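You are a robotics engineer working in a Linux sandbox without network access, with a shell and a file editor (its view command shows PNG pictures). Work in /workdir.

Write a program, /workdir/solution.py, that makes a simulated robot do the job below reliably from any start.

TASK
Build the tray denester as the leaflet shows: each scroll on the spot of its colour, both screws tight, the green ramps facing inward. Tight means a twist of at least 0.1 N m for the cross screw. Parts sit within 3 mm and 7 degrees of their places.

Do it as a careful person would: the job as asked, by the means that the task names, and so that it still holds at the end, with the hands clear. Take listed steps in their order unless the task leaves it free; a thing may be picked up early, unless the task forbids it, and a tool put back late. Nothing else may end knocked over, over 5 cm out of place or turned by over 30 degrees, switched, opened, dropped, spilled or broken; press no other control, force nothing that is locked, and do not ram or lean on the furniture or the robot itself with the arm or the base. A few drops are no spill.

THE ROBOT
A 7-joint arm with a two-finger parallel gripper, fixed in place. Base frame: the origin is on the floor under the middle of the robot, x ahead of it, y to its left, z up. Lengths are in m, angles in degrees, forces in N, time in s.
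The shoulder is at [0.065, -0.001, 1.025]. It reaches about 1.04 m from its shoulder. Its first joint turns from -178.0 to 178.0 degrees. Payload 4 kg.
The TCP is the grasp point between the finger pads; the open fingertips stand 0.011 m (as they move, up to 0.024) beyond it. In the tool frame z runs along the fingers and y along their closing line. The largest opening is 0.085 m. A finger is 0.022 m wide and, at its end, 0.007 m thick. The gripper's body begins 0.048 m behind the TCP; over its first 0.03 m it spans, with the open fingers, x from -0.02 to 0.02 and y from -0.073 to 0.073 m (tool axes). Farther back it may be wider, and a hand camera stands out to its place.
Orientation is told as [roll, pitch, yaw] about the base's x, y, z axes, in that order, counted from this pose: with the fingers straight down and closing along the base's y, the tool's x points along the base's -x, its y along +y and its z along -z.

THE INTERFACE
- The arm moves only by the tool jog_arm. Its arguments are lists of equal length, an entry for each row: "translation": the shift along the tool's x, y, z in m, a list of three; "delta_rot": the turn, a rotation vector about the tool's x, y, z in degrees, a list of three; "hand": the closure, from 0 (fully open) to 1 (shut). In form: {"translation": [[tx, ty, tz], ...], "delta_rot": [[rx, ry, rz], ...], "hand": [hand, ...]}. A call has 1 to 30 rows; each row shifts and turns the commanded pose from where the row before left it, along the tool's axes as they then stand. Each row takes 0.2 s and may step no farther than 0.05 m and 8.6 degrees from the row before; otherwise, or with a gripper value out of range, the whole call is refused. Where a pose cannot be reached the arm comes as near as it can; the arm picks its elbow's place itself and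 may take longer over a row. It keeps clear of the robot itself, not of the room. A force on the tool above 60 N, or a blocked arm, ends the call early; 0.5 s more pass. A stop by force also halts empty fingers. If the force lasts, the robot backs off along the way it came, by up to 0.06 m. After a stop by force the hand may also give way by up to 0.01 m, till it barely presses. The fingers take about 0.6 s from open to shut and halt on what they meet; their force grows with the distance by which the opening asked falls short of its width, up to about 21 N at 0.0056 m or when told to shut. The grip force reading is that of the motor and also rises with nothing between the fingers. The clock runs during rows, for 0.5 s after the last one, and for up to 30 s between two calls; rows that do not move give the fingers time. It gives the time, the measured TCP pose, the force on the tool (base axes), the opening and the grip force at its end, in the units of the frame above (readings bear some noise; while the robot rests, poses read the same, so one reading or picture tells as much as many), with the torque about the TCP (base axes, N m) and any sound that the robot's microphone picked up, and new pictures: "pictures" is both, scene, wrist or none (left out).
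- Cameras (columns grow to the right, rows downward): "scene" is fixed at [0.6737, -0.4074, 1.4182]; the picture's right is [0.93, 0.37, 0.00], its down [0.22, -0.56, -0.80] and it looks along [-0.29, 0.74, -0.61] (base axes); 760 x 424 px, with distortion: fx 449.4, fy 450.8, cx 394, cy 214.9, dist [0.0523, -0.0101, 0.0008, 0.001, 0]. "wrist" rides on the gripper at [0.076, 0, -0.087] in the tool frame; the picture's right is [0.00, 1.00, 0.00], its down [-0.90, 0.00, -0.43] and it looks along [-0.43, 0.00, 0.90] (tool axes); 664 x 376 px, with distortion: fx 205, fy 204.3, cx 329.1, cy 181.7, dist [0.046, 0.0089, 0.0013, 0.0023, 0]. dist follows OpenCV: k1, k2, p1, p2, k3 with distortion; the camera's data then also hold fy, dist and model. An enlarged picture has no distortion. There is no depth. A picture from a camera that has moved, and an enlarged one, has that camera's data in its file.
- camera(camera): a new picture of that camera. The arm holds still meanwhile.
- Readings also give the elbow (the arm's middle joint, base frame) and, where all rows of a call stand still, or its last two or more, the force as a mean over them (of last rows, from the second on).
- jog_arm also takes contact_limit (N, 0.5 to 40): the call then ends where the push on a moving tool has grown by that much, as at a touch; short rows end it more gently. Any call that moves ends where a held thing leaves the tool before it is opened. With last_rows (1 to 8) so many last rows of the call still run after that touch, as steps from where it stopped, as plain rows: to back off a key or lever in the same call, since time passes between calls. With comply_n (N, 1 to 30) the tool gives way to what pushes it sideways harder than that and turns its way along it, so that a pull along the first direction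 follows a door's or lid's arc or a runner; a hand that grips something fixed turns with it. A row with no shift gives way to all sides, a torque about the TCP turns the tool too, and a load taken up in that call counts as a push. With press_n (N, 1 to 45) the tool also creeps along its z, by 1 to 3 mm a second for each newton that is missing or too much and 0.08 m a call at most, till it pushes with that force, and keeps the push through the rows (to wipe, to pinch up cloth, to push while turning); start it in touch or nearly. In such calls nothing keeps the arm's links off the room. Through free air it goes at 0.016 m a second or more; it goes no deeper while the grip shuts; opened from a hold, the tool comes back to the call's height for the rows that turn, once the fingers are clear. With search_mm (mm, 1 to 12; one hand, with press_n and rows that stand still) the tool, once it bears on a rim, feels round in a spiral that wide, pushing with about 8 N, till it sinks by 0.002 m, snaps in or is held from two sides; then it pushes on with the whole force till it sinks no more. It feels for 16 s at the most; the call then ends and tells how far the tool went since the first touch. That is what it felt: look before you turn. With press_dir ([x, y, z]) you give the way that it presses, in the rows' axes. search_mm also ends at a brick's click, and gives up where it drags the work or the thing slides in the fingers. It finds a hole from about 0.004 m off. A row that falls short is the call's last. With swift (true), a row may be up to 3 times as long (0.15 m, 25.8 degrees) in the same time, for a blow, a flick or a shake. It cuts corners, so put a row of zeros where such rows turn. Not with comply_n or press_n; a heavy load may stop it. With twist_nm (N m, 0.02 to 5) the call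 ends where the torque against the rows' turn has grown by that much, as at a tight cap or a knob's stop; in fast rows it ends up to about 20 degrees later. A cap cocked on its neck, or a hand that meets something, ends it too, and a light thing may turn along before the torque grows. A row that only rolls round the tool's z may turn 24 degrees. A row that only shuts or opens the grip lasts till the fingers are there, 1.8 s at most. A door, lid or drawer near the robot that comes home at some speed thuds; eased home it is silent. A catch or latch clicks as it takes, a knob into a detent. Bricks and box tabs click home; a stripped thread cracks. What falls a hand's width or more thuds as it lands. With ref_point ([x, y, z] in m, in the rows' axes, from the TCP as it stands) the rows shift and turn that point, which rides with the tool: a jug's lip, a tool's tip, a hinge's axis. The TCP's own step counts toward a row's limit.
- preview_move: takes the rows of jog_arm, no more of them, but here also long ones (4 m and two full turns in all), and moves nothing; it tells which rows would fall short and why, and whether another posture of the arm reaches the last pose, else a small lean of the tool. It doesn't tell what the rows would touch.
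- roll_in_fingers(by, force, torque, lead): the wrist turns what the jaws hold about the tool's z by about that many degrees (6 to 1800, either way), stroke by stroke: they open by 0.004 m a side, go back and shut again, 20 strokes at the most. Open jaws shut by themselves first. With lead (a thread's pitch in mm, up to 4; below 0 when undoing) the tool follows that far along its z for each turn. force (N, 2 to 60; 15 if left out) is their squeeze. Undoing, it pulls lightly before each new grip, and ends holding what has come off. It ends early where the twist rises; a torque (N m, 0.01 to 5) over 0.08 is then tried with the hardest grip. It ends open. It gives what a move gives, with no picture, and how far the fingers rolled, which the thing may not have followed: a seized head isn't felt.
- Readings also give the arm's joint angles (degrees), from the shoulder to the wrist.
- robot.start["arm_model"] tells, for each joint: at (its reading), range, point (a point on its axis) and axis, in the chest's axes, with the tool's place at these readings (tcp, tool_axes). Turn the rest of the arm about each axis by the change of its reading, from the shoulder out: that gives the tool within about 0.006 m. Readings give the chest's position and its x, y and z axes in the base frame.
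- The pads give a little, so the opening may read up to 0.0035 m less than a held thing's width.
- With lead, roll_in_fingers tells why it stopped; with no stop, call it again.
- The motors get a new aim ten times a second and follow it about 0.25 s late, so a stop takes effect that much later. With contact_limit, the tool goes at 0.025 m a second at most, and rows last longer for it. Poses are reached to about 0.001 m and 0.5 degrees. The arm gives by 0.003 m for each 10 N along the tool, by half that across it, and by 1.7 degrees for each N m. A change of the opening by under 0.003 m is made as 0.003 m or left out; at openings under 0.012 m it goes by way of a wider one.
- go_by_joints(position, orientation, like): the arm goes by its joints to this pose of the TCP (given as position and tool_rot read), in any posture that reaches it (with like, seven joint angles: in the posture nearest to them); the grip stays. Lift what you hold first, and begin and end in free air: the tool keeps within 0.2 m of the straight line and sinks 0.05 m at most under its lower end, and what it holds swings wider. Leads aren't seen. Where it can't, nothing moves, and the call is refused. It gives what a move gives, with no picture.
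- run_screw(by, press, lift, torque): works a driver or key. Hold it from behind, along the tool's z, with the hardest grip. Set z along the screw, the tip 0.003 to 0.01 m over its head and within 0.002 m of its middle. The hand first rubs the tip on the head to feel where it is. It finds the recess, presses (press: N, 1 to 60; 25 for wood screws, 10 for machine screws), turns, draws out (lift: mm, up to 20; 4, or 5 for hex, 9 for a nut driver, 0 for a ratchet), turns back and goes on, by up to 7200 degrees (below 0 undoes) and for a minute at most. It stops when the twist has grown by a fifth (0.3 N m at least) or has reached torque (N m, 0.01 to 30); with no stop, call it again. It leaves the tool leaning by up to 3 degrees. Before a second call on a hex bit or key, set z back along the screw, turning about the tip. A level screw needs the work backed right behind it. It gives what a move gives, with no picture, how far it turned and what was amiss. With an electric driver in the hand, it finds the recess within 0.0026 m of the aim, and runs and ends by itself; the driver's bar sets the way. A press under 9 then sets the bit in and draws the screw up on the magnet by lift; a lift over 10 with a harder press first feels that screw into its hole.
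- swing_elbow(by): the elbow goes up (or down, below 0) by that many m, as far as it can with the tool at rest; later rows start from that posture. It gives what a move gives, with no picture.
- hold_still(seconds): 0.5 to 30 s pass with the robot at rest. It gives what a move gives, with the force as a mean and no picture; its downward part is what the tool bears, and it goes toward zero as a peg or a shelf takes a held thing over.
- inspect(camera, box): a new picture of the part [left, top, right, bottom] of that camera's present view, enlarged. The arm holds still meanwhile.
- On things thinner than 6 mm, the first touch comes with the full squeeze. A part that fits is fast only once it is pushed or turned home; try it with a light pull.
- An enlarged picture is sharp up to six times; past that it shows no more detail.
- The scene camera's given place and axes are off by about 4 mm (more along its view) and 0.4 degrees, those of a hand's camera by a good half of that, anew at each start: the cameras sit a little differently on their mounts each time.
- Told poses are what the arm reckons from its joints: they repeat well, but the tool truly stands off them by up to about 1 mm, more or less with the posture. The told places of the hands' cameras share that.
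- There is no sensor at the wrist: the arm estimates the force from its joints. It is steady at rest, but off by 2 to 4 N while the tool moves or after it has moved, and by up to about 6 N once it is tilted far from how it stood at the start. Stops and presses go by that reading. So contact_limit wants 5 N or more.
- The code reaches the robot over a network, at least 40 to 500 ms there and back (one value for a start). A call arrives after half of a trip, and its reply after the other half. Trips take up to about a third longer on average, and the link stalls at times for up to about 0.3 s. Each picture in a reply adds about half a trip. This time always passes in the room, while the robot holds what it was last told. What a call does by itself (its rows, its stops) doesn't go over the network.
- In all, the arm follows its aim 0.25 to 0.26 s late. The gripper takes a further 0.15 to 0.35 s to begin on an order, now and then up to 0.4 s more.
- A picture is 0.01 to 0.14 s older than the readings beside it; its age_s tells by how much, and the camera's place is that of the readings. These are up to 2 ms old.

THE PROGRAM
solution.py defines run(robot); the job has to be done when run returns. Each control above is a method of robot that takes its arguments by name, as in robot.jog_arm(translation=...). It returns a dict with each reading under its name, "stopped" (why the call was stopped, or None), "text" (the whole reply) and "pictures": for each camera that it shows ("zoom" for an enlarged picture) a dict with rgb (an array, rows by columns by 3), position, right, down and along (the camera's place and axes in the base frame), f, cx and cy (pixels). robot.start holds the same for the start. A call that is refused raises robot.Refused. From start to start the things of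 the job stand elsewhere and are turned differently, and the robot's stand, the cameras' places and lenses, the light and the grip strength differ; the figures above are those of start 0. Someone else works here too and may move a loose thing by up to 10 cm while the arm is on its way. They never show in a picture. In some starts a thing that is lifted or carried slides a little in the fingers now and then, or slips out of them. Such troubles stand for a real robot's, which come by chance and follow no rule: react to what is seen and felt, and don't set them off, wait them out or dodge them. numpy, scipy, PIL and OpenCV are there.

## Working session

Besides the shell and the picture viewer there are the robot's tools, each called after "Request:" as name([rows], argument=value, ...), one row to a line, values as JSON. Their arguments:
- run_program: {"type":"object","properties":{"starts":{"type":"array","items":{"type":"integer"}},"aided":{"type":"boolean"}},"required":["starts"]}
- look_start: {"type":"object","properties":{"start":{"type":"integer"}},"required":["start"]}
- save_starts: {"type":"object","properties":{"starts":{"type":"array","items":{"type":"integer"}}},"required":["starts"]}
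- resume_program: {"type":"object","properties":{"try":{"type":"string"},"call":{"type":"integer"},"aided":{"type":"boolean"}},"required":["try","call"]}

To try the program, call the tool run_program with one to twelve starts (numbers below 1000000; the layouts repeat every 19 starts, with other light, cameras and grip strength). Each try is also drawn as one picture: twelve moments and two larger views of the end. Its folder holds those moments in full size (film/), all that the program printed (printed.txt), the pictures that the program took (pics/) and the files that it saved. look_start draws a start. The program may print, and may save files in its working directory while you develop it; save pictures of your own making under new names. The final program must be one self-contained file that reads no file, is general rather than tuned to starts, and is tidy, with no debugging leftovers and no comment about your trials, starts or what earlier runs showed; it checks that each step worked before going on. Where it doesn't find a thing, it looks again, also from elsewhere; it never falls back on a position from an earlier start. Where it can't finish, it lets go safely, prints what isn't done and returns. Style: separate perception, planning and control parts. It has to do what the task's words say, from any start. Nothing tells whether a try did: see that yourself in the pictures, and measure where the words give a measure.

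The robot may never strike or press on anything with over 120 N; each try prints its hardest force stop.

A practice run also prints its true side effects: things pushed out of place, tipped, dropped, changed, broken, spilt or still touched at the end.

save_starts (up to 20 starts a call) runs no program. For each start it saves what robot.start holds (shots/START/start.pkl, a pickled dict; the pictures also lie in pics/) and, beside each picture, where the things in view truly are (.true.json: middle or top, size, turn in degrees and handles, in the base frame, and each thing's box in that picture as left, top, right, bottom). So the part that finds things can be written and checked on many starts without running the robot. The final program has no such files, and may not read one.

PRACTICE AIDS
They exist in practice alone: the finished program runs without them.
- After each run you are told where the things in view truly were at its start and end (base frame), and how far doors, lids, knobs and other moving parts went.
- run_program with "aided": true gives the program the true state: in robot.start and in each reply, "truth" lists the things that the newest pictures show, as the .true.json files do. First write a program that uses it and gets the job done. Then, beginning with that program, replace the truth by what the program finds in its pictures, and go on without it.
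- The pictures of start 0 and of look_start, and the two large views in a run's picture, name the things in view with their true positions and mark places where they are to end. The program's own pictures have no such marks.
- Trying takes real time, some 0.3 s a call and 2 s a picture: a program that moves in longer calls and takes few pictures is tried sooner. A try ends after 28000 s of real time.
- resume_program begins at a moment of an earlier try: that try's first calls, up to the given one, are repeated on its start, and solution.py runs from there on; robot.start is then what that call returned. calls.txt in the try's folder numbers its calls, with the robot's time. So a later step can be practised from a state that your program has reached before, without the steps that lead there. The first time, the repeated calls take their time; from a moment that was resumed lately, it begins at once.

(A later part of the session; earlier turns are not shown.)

```bash
cd /workdir; ls; ls src src_027 dev runs; wc -l src/* src_027/*; cat dev/build.sh
```

```text
dev
pics
runs
shots
solution.py
src
src_027
start0
dev:
build.sh
dbg.py
drops.py
lib0.py
lib1.py
meas.py
mlog.py
mont.py
ov.py
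wrap.py
x_drops.py

runs:
002_start0
003_start0
004_start0
005_start0
006_start0
007_start0
008_start0
009_start0
010_start0
011_start0
012_start0
013_start0
014_start0
015_start0
016_start0
017_start0
018_start0
019_start0
020_start0
021_start0
022_start0
022_start1
022_start2
023_start2
024_start2
025_start1
026_start1
027_start11
027_start3
027_start4
027_start5
027_start6
027_start8
028_start1
028_start5
028_start6

src:
a_geometry.py
b_kit.py
c_perception.py
d_planning.py
e_control.py
f_job.py

src_027:
a_geometry.py
b_kit.py
c_perception.py
d_planning.py
e_control.py
f_job.py
   283 src/a_geometry.py
   252 src/b_kit.py
   462 src/c_perception.py
   169 src/d_planning.py
   108 src/e_control.py
   314 src/f_job.py
   206 src_027/a_geometry.py
   148 src_027/b_kit.py
   331 src_027/c_perception.py
   160 src_027/d_planning.py
   108 src_027/e_control.py
   313 src_027/f_job.py
  2854 total
#!/bin/bash
# build.sh [final | extra.py]
cd /workdir
if [ "$1" = final ]; then cat src/*.py > solution.py; else cat src/*.py dev/wrap.py $1 > solution.py; fi
python -m pyflakes solution.py 2>/dev/null; python -c "import ast;ast.parse(open('solution.py').read())"; wc -l solution.py
```

```bash
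cd /workdir; cat src/a_geometry.py
```

```text
"""Builds the tray denester from the parts on the two boards, in the leaflet's order.

Lengths are in mm and angles in degrees; a pose is a 4 x 4 matrix. The file has five parts:
geometry, the kit's shapes, perception, planning and control, and the job that ties them up.
"""
from dataclasses import dataclass, field
from functools import cache, cached_property
from itertools import combinations, product

import cv2
import numpy as np
from scipy.ndimage import map_coordinates
from scipy.optimize import least_squares
from scipy.spatial import ConvexHull, cKDTree
from scipy.spatial.transform import Rotation


class Trouble(Exception):
    """A step didn't work out."""


# ======================================================================================
# Geometry
# ======================================================================================

UP = np.array([0.0, 0.0, 1.0])
inverse = np.linalg.inv
length = np.linalg.norm


def rigid(axes, origin):
    pose = np.eye(4)
    pose[:3, :3], pose[:3, 3] = axes, origin
    return pose


def twist(values):
    """The poses for [x, y, z, rotation vector]; takes one such row or many."""
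    values = np.asarray(values, float)
    poses = np.tile(np.eye(4), values.shape[:-1] + (1, 1))
    poses[..., :3, :3] = Rotation.from_rotvec(values[..., 3:], degrees=True).as_matrix()
    poses[..., :3, 3] = values[..., :3]
    return poses


def untwist(pose):
    return np.r_[pose[:3, 3], Rotation.from_matrix(pose[:3, :3]).as_rotvec(degrees=True)]


def at(x=0.0, y=0.0, z=0.0, yaw=0.0):
    return twist([x, y, z, 0, 0, yaw])


def turn(x=0.0, y=0.0, z=0.0):
    return twist([0, 0, 0, x, y, z])


def raised(pose, height):
    return at(z=height) @ pose


def turned_about(point, rotation, pose):
    return at(*point) @ turn(*rotation) @ at(*-np.asarray(point)) @ pose


def carry(pose, points):
    """Points of a pose's frame in the frame outside; many poses give one set each."""
    return points @ np.swapaxes(pose[..., :3, :3], -1, -2) + pose[..., None, :3, 3]


def unit(vectors):
    return vectors / (length(vectors, axis=-1, keepdims=True) + 1e-12)


def yaw_of(pose):
    return np.degrees(np.arctan2(pose[1, 0], pose[0, 0]))


def angle_between(a, b):
    return np.degrees(np.arctan2(length(np.cross(a, b)), np.dot(a, b)))


def wrapped(angle):
    return (angle + 180) % 360 - 180


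def span(limit, step):
    """Evenly spaced values from -limit to limit, the smallest first."""
    count = int(round(limit / step))
    return sorted(np.arange(-count, count + 1) * step, key=abs)


def thinned(features, gap):
    """The indices of those rows that have no earlier one of them within `gap`."""
    tree, free, kept = cKDTree(features), np.ones(len(features), bool), []
    for k, feature in enumerate(features):
        if free[k]:
            kept.append(k)
            free[tree.query_ball_point(feature, gap)] = False
    return kept


def some(rows, count):
    return rows[np.linspace(0, len(rows) - 1, count).astype(int)]


def segment(a, b, spacing):
    """Points along a straight edge, each as [x, y, z, tangent]."""
    a, b = np.asarray(a, float), np.asarray(b, float)
    count = max(1, int(length(b - a) / spacing))
    share = (np.arange(count)[:, None] + 0.5) / count
    return np.c_[a + share * (b - a), np.tile(unit(b - a), (count, 1))]


def circle(x, y, z, radius, spacing=2.0):
    angle = np.linspace(0, 2 * np.pi, max(16, int(6.3 * radius / spacing)), endpoint=False)
    c, s = np.cos(angle), np.sin(angle)
    return np.c_[x + radius * c, y + radius * s, z + 0 * c, -s, c, 0 * c]


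def rectangle(x, y, z, half_x, half_y, spacing=4.0):
    corners = [(x + i * half_x, y + j * half_y, z) for i, j in ((-1, -1), (1, -1), (1, 1), (-1, 1))]
    return np.vstack([segment(corners[k - 1], corners[k], spacing) for k in range(4)])


class Block:
    """A convex solid with flat faces."""

    def __init__(self, corners, spacing=3.0):
        corners = np.array(list(corners), float)
        self.planes = np.unique(ConvexHull(corners).equations.round(5), axis=0)
        on = abs(corners @ self.planes[:, :3].T + self.planes[:, 3]) < 0.01
        self.lines = np.vstack([segment(corners[i], corners[j], spacing)
                                for i, j in combinations(range(len(corners)), 2)
                                if (on[i] & on[j]).sum() > 1])
        self.hull = np.vstack([corners, self.lines[:, :3]])

    def edges(self, eye):
        return self.lines

    def contains(self, points):
        return (points @ self.planes[:, :3].T + self.planes[:, 3]).max(-1) < -0.15


class Lathe:
    """A round solid about z, from (radius, z) pairs going up; `rims` are those that show.

    `lines` run along it: -1 and 1 are its two sides, and those between are the streaks on shiny metal.
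    """

    def __init__(self, profile, rims, spacing=2.0, lines=(-1, 1)):
        self.profile, self.spacing, self.lines = np.array(profile, float), spacing, lines
        self.rims = [circle(0, 0, profile[k][1], profile[k][0], spacing) for k in rims]
        self.hull = np.vstack([circle(0, 0, z, radius, 4)[:, :3] for radius, z in profile])

    def edges(self, eye):
        found = list(self.rims)
        for (r0, z0), (r1, z1) in zip(self.profile, self.profile[1:]):
            if z1 == z0:
                continue
            cosine = (r0 + (r1 - r0) / (z1 - z0) * (eye[2] - z0)) / (np.hypot(*eye[:2]) + 1e-9)
            for side in self.lines if abs(cosine) < 1 else ():
                angle = np.arctan2(eye[1], eye[0]) + side * np.arccos(cosine)
                c, s = np.cos(angle), np.sin(angle)
                found.append(segment((r0 * c, r0 * s, z0), (r1 * c, r1 * s, z1), self.spacing))
        return np.vstack(found or [np.zeros((0, 6))])

    def contains(self, points):
        radius, z = self.profile.T
        limit = np.interp(points[..., 2], z, radius, left=0, right=0)
        return np.hypot(points[..., 0], points[..., 1]) < limit - 0.15


class Coil:
    """A round ridge that winds about z in whole turns from the x side; `way` is 1 or -1.

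    Its edges show only outside the radius `core`.
    """

    def __init__(self, radius, thickness, z0, pitch, turns, way, core=0.0):
        self.radius, self.thickness, self.core = radius, thickness, core
        self.z0, self.pitch, self.turns, self.way = z0, pitch, turns, way
        share = np.linspace(0, turns, 50 * turns)
        c, s = np.cos(2 * np.pi * share), way * np.sin(2 * np.pi * share)
        self.spine = np.c_[radius * c, radius * s, z0 + pitch * share]
        self.course = unit(np.gradient(self.spine, axis=0))
        self.hull = self.spine + thickness * np.c_[c, s, 0 * c]

    def edges(self, eye):
        aside = self.thickness * unit(np.cross(self.course, eye - self.spine))
        flanks = [self.spine + side * aside for side in (-1, 1)]
        edges = np.vstack([np.c_[flank, unit(np.gradient(flank, axis=0))] for flank in flanks])
        return edges[np.hypot(edges[:, 0], edges[:, 1]) > self.core]

    def contains(self, points):
        share = self.way * np.arctan2(points[..., 1], points[..., 0]) / (2 * np.pi) % 1
        level = (points[..., 2] - self.z0) / self.pitch - share
        off = (level - np.clip(level.round(), 0, self.turns - 1)) * self.pitch
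        return np.hypot(np.hypot(points[..., 0], points[..., 1]) - self.radius, off) < self.thickness - 0.15


class Shape:
    """Solids, further edges that lie on them, and upright holes, each as (x, y, z of its rim, radius).

    `bulk` holds further solids, whose edges aren't looked for.
    """

    def __init__(self, solids=(), marks=(), holes=(), bulk=()):
        self.solids, self.holes, self.matter = list(solids), holes, list(solids) + list(bulk)
        self.marks = list(marks) + [circle(*hole, 1.2) for hole in holes]

    def edges(self, eye):
        return np.vstack([solid.edges(eye) for solid in self.solids] + self.marks)

    def contains(self, points):
        inside = np.zeros(points.shape[:-1], bool)
        for solid in self.solids:
            inside |= solid.contains(points)
        for x, y, _, radius in self.holes:
            inside &= np.hypot(points[..., 0] - x, points[..., 1] - y) > radius + 1.5
        return inside

    @cached_property
    def outline(self):
        """Points on all the edges that may show."""
        eyes = ((900, 0, 0), (0, 900, 0))
        return np.unique(np.vstack([self.edges(np.array(eye, float))[:, :3] for eye in eyes]), axis=0)

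    @cached_property
    def surface(self):
        """Points all round the shape, to keep the hand clear of."""
        return np.vstack([solid.hull for solid in self.matter] + ([self.outline[::2]] if self.solids else []))

    @cached_property
    def middle(self):
        return (self.outline.min(0) + self.outline.max(0)) / 2

    def resting(self, attitude):
        """The pose in which the shape, turned to an attitude, rests on the plane z = 0 over the origin."""
        pose = attitude @ at(*-self.middle)
        return raised(pose, -carry(pose, self.surface)[:, 2].min())


def box(half_x, half_y, z0, z1, spacing=3.0, x=0.0, y=0.0):
    return Block(product((x - half_x, x + half_x), (y - half_y, y + half_y), (z0, z1)), spacing)


def peg(x, y, radius, z0, z1):
    return Block(np.vstack([circle(x, y, z, radius)[::2, :3] for z in (z0, z1)]), 6)


class Relief:
    """The heights, mm by mm, of shapes that stand at their poses on a level ground."""

    HALF = 1200

    def __init__(self, bodies, ground):
        self.points = np.vstack([carry(pose, shape.surface) for shape, pose in bodies])
        heights = np.full((2 * self.HALF, 2 * self.HALF), ground, np.float32)
        hulls = [carry(pose, solid.hull) for shape, pose in bodies for solid in shape.matter]
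        for hull in sorted(hulls, key=lambda hull: hull[:, 2].max()):
            cv2.fillConvexPoly(heights, cv2.convexHull(self.cells(hull)), hull[:, 2].max())
        self.maps = {0: heights}

    def cells(self, points):
        return np.clip(points[..., :2] + self.HALF + 0.5, 0, 2 * self.HALF - 1).astype(np.int32)

    def height(self, points, margin=0):
        """The greatest height within `margin` of each point."""
        if margin not in self.maps:
            disc = cv2.getStructuringElement(cv2.MORPH_ELLIPSE, (2 * margin + 1, 2 * margin + 1))
            self.maps[margin] = cv2.dilate(self.maps[0], disc)
        cells = self.cells(points)
        return self.maps[margin][cells[..., 1], cells[..., 0]]

    def headroom(self, points, margin=0):
        """How far the points could sink before one touches something."""
        return (points[:, 2] - self.height(points, margin)).min()

    def contains(self, points):
        return points[..., 2] < self.height(points) - 2
```

```bash
cd /workdir; cat src/b_kit.py
```

```text
# ======================================================================================
# The kit and the hand: shapes, places and grips
# ======================================================================================

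CORNERS = list(product((-1, 1), (-1, 1)))
DOWN = turn(y=180)
BENCH_HEIGHT = 740.0
FINGERTIP = 24.0

# The base's frame lies in the middle of its plate's top, x along the bench, y away from the robot.
PLATE_HEIGHT = 30.0
POST = np.array([0.0, -64.0, 35.0])
BAR_TOP = 45.0
SLOT_WALL = 67.5
BASE = Shape(marks=[circle(40 * i, 67.3 * j, 0.1, 19.4, 3) for i, j in CORNERS]
             + [circle(80.2 * i, 54.1 * j, 24.6, 10.8) for i, j in CORNERS]
             + [rectangle(40 * i, 64 * j, 11.5, 4.75, 4.75, 3) for i, j in CORNERS]
             + [circle(0, 64 * j, POST[2], 7.5) for j in (-1, 1)]
             + [rectangle(80 * i, 0, 15, 5.5, 14.3, 3) for i in (-1, 1)]
             + [rectangle(0, 0, 0, 67.3, 47, 6)],
             bulk=[solid for i in (-1, 1) for solid in (
                 box(107.5, 22.5, -30, 0, 5, y=69.5 * i), box(20, 47, -30, 0, 5, x=87.5 * i),
                 box(12, 21.5, 0, 15, 4, x=80 * i), peg(0, 64 * i, 7.5, 0, POST[2]))]
             + [solid for i, j in CORNERS for solid in (
                 peg(80 * i, 54 * j, 11, 0, 24.6), box(4.8, 4.8, 0, 11.5, 5, 40 * i, 64 * j),
                 box(11, 11, -30, -24, 6, 118 * i, 72 * j))])
LEAFLET = Shape(bulk=[box(230, 60, -30, 235, 15, y=255)])
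BASE_PATTERN = [("blue" if i == j else "yellow", PLATE_HEIGHT, [(40 * i, 67 * j, 16, 16, 1)]) for i, j in CORNERS]

# Every other frame lies in the middle of the thing's underside; the driver's lies at its tip.
BOARD = Shape([box(130, 70, 0, 20, 6)])
FITTED_BOARD = Shape(BOARD.solids, bulk=[box(3.5, 20, 20, 27, 5, x, -34) for x in (-89, -49, 49, 89)]
                     + [peg(x, 35, 5, 20, 34) for x in (-100, -45)] + [box(10, 19, 20, 34, 5, x, 35) for x in (25, 95)])
BOARD_PATTERN = [("tan", 20, [(0, 0, 130, 70, 1), (-145, 0, 10, 70, -0.25), (145, 0, 10, 70, -0.25),
                              (0, -85, 130, 10, -0.25), (0, 85, 130, 10, -0.25)])]
BAR = Shape([box(53.2, 11.1, 0, 9.9)], holes=[(-40, 0, 9, 4.5), (0, 0, 9, 3.25), (40, 0, 9, 4.5)])
SCREW = Shape([Lathe([(5.35, 16), (5.35, 18.5), (4.3, 19.8)], [1, 2], 0.8)])
WHOLE_SCREW = Shape([Lathe(SCREW.solids[0].profile, [0, 1, 2], 0.8), Lathe([(2.5, 0), (3, 0.5), (3, 16)], [1], 0.8)])
GUIDE = Shape([Block([(x, y, z) for y in (-19.9, 19.9)
                      for x, z in ((11.9, 14.3), (11.9, 65.8), (3, 65.8), (-11.9, 33.3), (-11.9, 14.3))], 2)])
WHOLE_GUIDE = Shape(GUIDE.solids + [box(5, 13.8, 0, 14.3, 2)])
ROD = Shape([Lathe([(6, 0), (6, 124)], [0, 1], 2.5),
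             Lathe([(4, 124), (4, 138.1), (1.55, 140.6)], [1, 2], 1.0)])
FRAME = Shape(marks=[rectangle(0, 0, 9.5, 94, 66), rectangle(0, 0, 9.5, 71.2, 41.5)],
              holes=[(80 * i, 54 * j, 8, 4.3) for i, j in CORNERS],
              bulk=[solid for i in (-1, 1) for solid in (
                  box(94, 12.2, 0, 9.5, 5, y=53.8 * i), box(11.4, 41.5, 0, 9.5, 5, x=82.6 * i))])
FRAME_REST = Shape(bulk=[box(6, 72, 0, 12, 5, x=45 * i) for i in (-1, 1)] + [box(39, 8, 0, 8, 5)])
FRAME_PATTERN = [("red", 21, [(0, -54, 94, 11, 0.25), (0, 54, 94, 11, 0.25), (-82, 0, 11, 42, 0.25),
                              (82, 0, 11, 42, 0.25), (0, 0, 60, 30, -1)])]
DRIVER = Shape([Lathe([(0.5, 0), (3, 4.5), (3, 102.4)], [1], 1.5),
                Lathe([(5, 102.4), (10.5, 103), (12.9, 107), (13, 112), (11.9, 120), (12.3, 127), (15.2, 143),
                       (15.7, 152), (15.9, 194), (15, 199), (10, 202.7)], [-1], 2.5)],
               [circle(0, 0, 15.3, 3, 1), circle(0, 0, 126.8, 12.3), circle(0, 0, 187.7, 15.9)])
BIT = Shape([Lathe([(3, 4.5), (3, 40)], [], 0.8)],
            [circle(0, 0, 16.5, 3, 0.4)] + [segment((0, 3 * j, 4.4), (0, j, 3), 0.4) for j in (-1, 1)])
DRIVER_PATTERN = [("blue", 18, [(43, 0, 10, 9, 1)]), ("dark", 18, [(0, 0, 26, 11, 1), (0, 30, 26, 6, -0.3), (0, -30, 26, 6, -0.3)]),
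                  ("blue", 18, [(-38, 0, 6, 10, 1)])]
DRIVER_GRIP = 156.0
DRIVER_WIDTH = 31.7
DRIVER_LYING = at(DRIVER_GRIP, 0, 6.6) @ turn(y=-86.5)


def scroll_shape(way):
    return Shape([Lathe([(15.5, 0), (15.5, 32.5), (14.1, 34)], [0, 1]),
                  Lathe([(4, 34), (4, 46), (2.5, 47.6)], [1, 2], 1.0),
                  Coil(17.2, 1.25, 3.4, 8.85, 3, way, 17.6)])


def scroll_likeness(way):
    """A scroll as it shows from all sides."""
    return Shape([Lathe([(15.5, 0), (15.5, 32.5), (14.1, 34)], [0, 1], 1.2),
                  Lathe([(4, 34), (4, 46), (2.5, 47.6)], [1], 1.0, (-1, 0, 1)),
                  Coil(16.1, 2.2, 3.4, 8.85, 3, way)])


def rod_likeness(lines):
    return Shape([Lathe([(6, 0), (6, 124)], [], 1 + 0.6 * len(lines), lines),
                  Lathe([(4, 124), (4, 138.1), (1.55, 140.6)], [1], 0.5 * len(lines), lines)],
                 [circle(0, 0, z, 6, 0.9) for z in (0, 124)])


def finger_extent(z, opening):
    """How far a finger reaches along the tool's x and y at a level of the tool's z."""
    knuckle, half = 61 + opening / 7, opening / 2
    return (np.interp(z, [-48, -15, -14], [20, 18, 11]),
            np.interp(z, [-48, -15, 14, 23], [knuckle, half + 27, half + 13, half + 7]))


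def finger_gap(points, opening):
    """How far points in the tool's frame are from the fingers and the gripper; inside is below 0."""
    x, y, z = abs(points[..., 0]), abs(points[..., 1]), points[..., 2]
    wide, outer = finger_extent(z, opening)
    return np.max([x - wide, y - outer, np.where(z > -48, opening / 2, -99) - y, z - 23, -78 - z], axis=0)


def hand_gap(points, opening):
    """The same for the whole hand, with its body and its camera."""
    x, y, z = np.moveaxis(points, -1, 0)
    body = np.maximum(np.hypot(x, y) - 46, z + 70)
    camera = np.max([abs(x - 15) - 80, abs(y) - 32, z + 72], axis=0)
    return np.min([finger_gap(points, opening), body, camera], axis=0)


@cache
def hand_points(opening):
    """Points all over the hand, in the tool's frame."""
    points = list(product(np.linspace(-65, 95, 21), np.linspace(-32, 32, 9), [-72]))
    points += [point for z in range(-70, -360, -12) for point in circle(0, 0, z, 48, 12)[:, :3]]
    for z in (23.5, 19, 14, 7, 0, -7, -15, -25, -36, -48, -60):
        wide, outer = finger_extent(z, opening)
        across = np.linspace(opening / 2, outer, 3 + int(24 - z) // 12)
        points += product(np.linspace(-wide, wide, 7), np.r_[across, -across], [z])
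    return np.array(points)


def grips(point, pad, spins, pitches=(0,), cost=0.0):
    """Poses of the hand, with their costs, that have `point` between the pads, `pad` beyond the TCP."""
    return [(at(*point, spin) @ DOWN @ turn(y=pitch) @ at(z=-pad - 0.1 * abs(pitch)), cost + 0.5 * abs(pitch))
            for spin, pitch in product(spins, pitches)]


@dataclass(eq=False)
class Astray:
    """How a sort of part is found and taken when it has left its holder."""
    likenesses: list   # its shape for the search: first the one that is found most easily, last the truest
    cell: float        # the step of the search
    extent: tuple      # its half sizes along those axes whose direction shows
    lies: list         # the attitudes in which it can rest
    pinches: list      # frames with y along a closing line and z along the part's own, each with its width
    tinted: list = ()  # lines inside it that have its colour
    hold: float = 0.0  # the height at which it is held to be stood up
    hole: float = 0.0  # the depth of its hole in the holder, if it can't stand alone
    round: bool = False

    @cached_property
    def attitudes(self):
        """Its lies in all directions and tilted, as finely as the search needs."""
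        tilts = sorted((tilt for tilt in product(span(33, 3), repeat=2) if length(tilt) < 34), key=length)
        yaws = twist([(0, 0, 0, 0, 0, yaw) for yaw in range(0, 360, 2)])
        spins = (0, 90, 180, 270) if self.round and self.extent[0] else (0,)
        poses = np.concatenate([turn(*tilt) @ yaws @ lie @ at(yaw=spin)
                                for tilt, lie, spin in product(tilts, self.lies, spins)])
        return poses[thinned((poses[:, :3, :3] * self.extent).reshape(-1, 9), 2.2 * self.cell)]


@dataclass(eq=False)
class Kind:
    """What all parts of one sort share."""
    name: str
    shape: Shape     # as it shows in its holder and in its seat
    whole: Shape
    colour: str      # "" for bare metal or white
    width: float     # between the pads
    depth: float     # how far it goes into its seat
    spins: tuple     # turns about z with which it fits its seat
    play: tuple      # how far it may sit from its place in its holder
    clarity: float   # the share of its edges that has to show there
    grips: list
    astray: Astray


ROUND = tuple(range(0, 360, 45))
LYING = turn(y=-90)
SCROLLS = {colour: Kind(
    f"{colour} scroll", scroll_shape(way), scroll_shape(way), colour, 35.3, 12, (0,), (3, 3, 0.5, 0.2, 0.2, 0.3), 0.7,
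    grips((0, 0, 20), 12.5, (35, 145), span(10, 10)),
    Astray([scroll_likeness(way)], 2, (4, 0, 26), [at(), LYING],
           [(at(z=z, yaw=spin), 35.3) for z in (20, 10, 28) for spin in ROUND[:4]],
           [circle(0, 0, z, 13) for z in (3, 17, 31)], hold=22, round=True))
    for colour, way in (("blue", -1), ("yellow", 1))}
BARS = Kind(
    "bearing bar", BAR, BAR, "", 22, 13, (0, 180), (3, 3, 0.5, 0.2, 0.2, 3), 0.75,
    grips((0, 0, 5), 16, (0, 180), span(10, 10)),
    Astray([BAR], 2, (53, 11, 0), [at(), turn(x=90)],
           [(at(x, 0, 5) @ turn(x=roll), width) for x in span(48, 16) for roll, width in ((0, 22), (-90, 9.9))]))
SCREWS = Kind(
    "cross screw", SCREW, WHOLE_SCREW, "", 10.4, 11, ROUND, (3, 3, 0.3, 0.01, 0.01, 0.01), 0.65,
    grips((0, 0, 18), 22.5, ROUND),
    Astray([WHOLE_SCREW], 1, (0, 0, 12), [turn(y=-79)], [(at(z=z), 10.4) for z in (17.5, 11, 24)],
           hold=17.5, hole=13, round=True))
GUIDES = Kind(
    "end guide", GUIDE, WHOLE_GUIDE, "green", 40, 13, (0,), (3, 3, 0.5, 0.5, 0.5, 3), 0.7,
    grips((5, 0, 45), 13, (0,), span(24, 6)) + grips((5, 0, 45), 13, (180,), span(24, 6), 3),
    Astray([WHOLE_GUIDE], 3, (0, 20, 30), [at(), turn(y=90), turn(y=-115), turn(x=90), turn(x=-90)],
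           [(at(3, 0, z), 40) for z in (36, 24, 50)] + [(at(z=z, yaw=90), 23.8) for z in (26, 18)],
           [rectangle(x, 0, z, half, 17) for x, z, half in ((0, 17, 9), (0, 32, 9), (7.5, 63, 2))], hold=32))
RODS = Kind(
    "guide rod", ROD, ROD, "", 11.9, 25, ROUND, (3, 3, 0.5, 1, 1, 0.01), 0.65,
    grips((0, 0, 107), 12, (90, 270), span(24, 6)),
    Astray([rod_likeness((-1, -0.3, 0, 0.3, 1)), rod_likeness((-1, 1))], 2, (0, 0, 70), [at(), LYING],
           [(at(z=z, yaw=spin), 11.9) for z in range(13, 120, 14) for spin in (0, 90)], hold=98, hole=17, round=True))
FRAMES = Kind(
    "top frame", FRAME, FRAME, "red", 23.5, 17, (0, 180), (3, 3, 0.7, 0.2, 0.2, 3), 0.5,
    [grip for side in (-1, 1) for grip in grips((0, 54 * side, 5), 13, (0, 180), span(24, 6))
     + grips((82.6 * side, 0, 5), 13, (90, 270), span(30, 6), 6)],
    Astray([FRAME], 4, (94, 66, 0), [at()],
           [(at(yaw=yaw) @ at(x, y, 5), 23.5) for yaw, y in ((0, 54), (180, 54), (90, 82.6), (270, 82.6))
            for x in span(22, 22)], [rectangle(0, 0, 5, 82.6, 54)]))
DRIVERS = Kind(
    "driver", DRIVER, DRIVER, "", DRIVER_WIDTH, 0, (0,), (3, 3, 0.5, 0.01, 0.2, 3), 0.5, [],
    Astray([DRIVER], 3, (0, 0, 100), [turn(y=-86.5)], [(at(z=z), DRIVER_WIDTH) for z in (156, 170, 184)], round=True))


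@dataclass(eq=False)
class Holder:
    """What lies loose on the bench and holds parts. It is found by `shape`, which lies on its spot as `lie`."""
    name: str
    shape: Shape
    pattern: list
    body: Shape
    lie: np.ndarray = field(default_factory=at)
    ways: tuple = (0,)
    pose: np.ndarray = None


@dataclass(eq=False)
class Part:
    """`rest` is its pose on its holder's spot and `seat` its pose on the base."""
    kind: Kind
    holder: Holder
    rest: np.ndarray
    seat: np.ndarray = None
    held: np.ndarray = None       # its pose in the tool's frame, while it is in the hand
    last_near: np.ndarray = None  # the point near which it lies, once it has left its holder
    placed: bool = False

    @property
    def at_rest(self):
        return self.held is None and self.last_near is None and not self.placed


def parts_list():
    """The parts in the leaflet's order."""
    left = Holder("board with the scrolls and rods", BOARD, BOARD_PATTERN, BOARD)
    right = Holder("board with the bars, screws and guides", BOARD, BOARD_PATTERN, FITTED_BOARD)
    frame = Holder("top frame", FRAME, FRAME_PATTERN, FRAME_REST, at(z=12))
    far_first = ((1, 1), (-1, 1), (1, -1), (-1, -1))
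    row = (99, 33, -33, -99)
    return ([Part(SCROLLS["blue" if i == j else "yellow"], left, at(x, -35, 20), at(40 * i, 64 * j))
             for x, (i, j) in zip(row, far_first)]
            + [Part(BARS, right, at(-69 * j, -35, 27), at(0, 64 * j, POST[2])) for j in (1, -1)]
            + [Part(SCREWS, right, at(x, 35, 21), at(0, 64 * j, 34)) for x, j in ((-100, 1), (-45, -1))]
            + [Part(GUIDES, right, at(x, 35, 22), at(yaw=yaw) @ at(80, 0, 2)) for x, yaw in ((25, 180), (95, 0))]
            + [Part(RODS, left, at(x, 35, 3), at(80 * i, 54 * j)) for x, (i, j) in zip(row, far_first)]
            + [Part(FRAMES, frame, frame.lie, at(z=124))])


def driver_part():
    return Part(DRIVERS, Holder("driver", DRIVER, DRIVER_PATTERN, None, DRIVER_LYING, (0, 180)), DRIVER_LYING)
```

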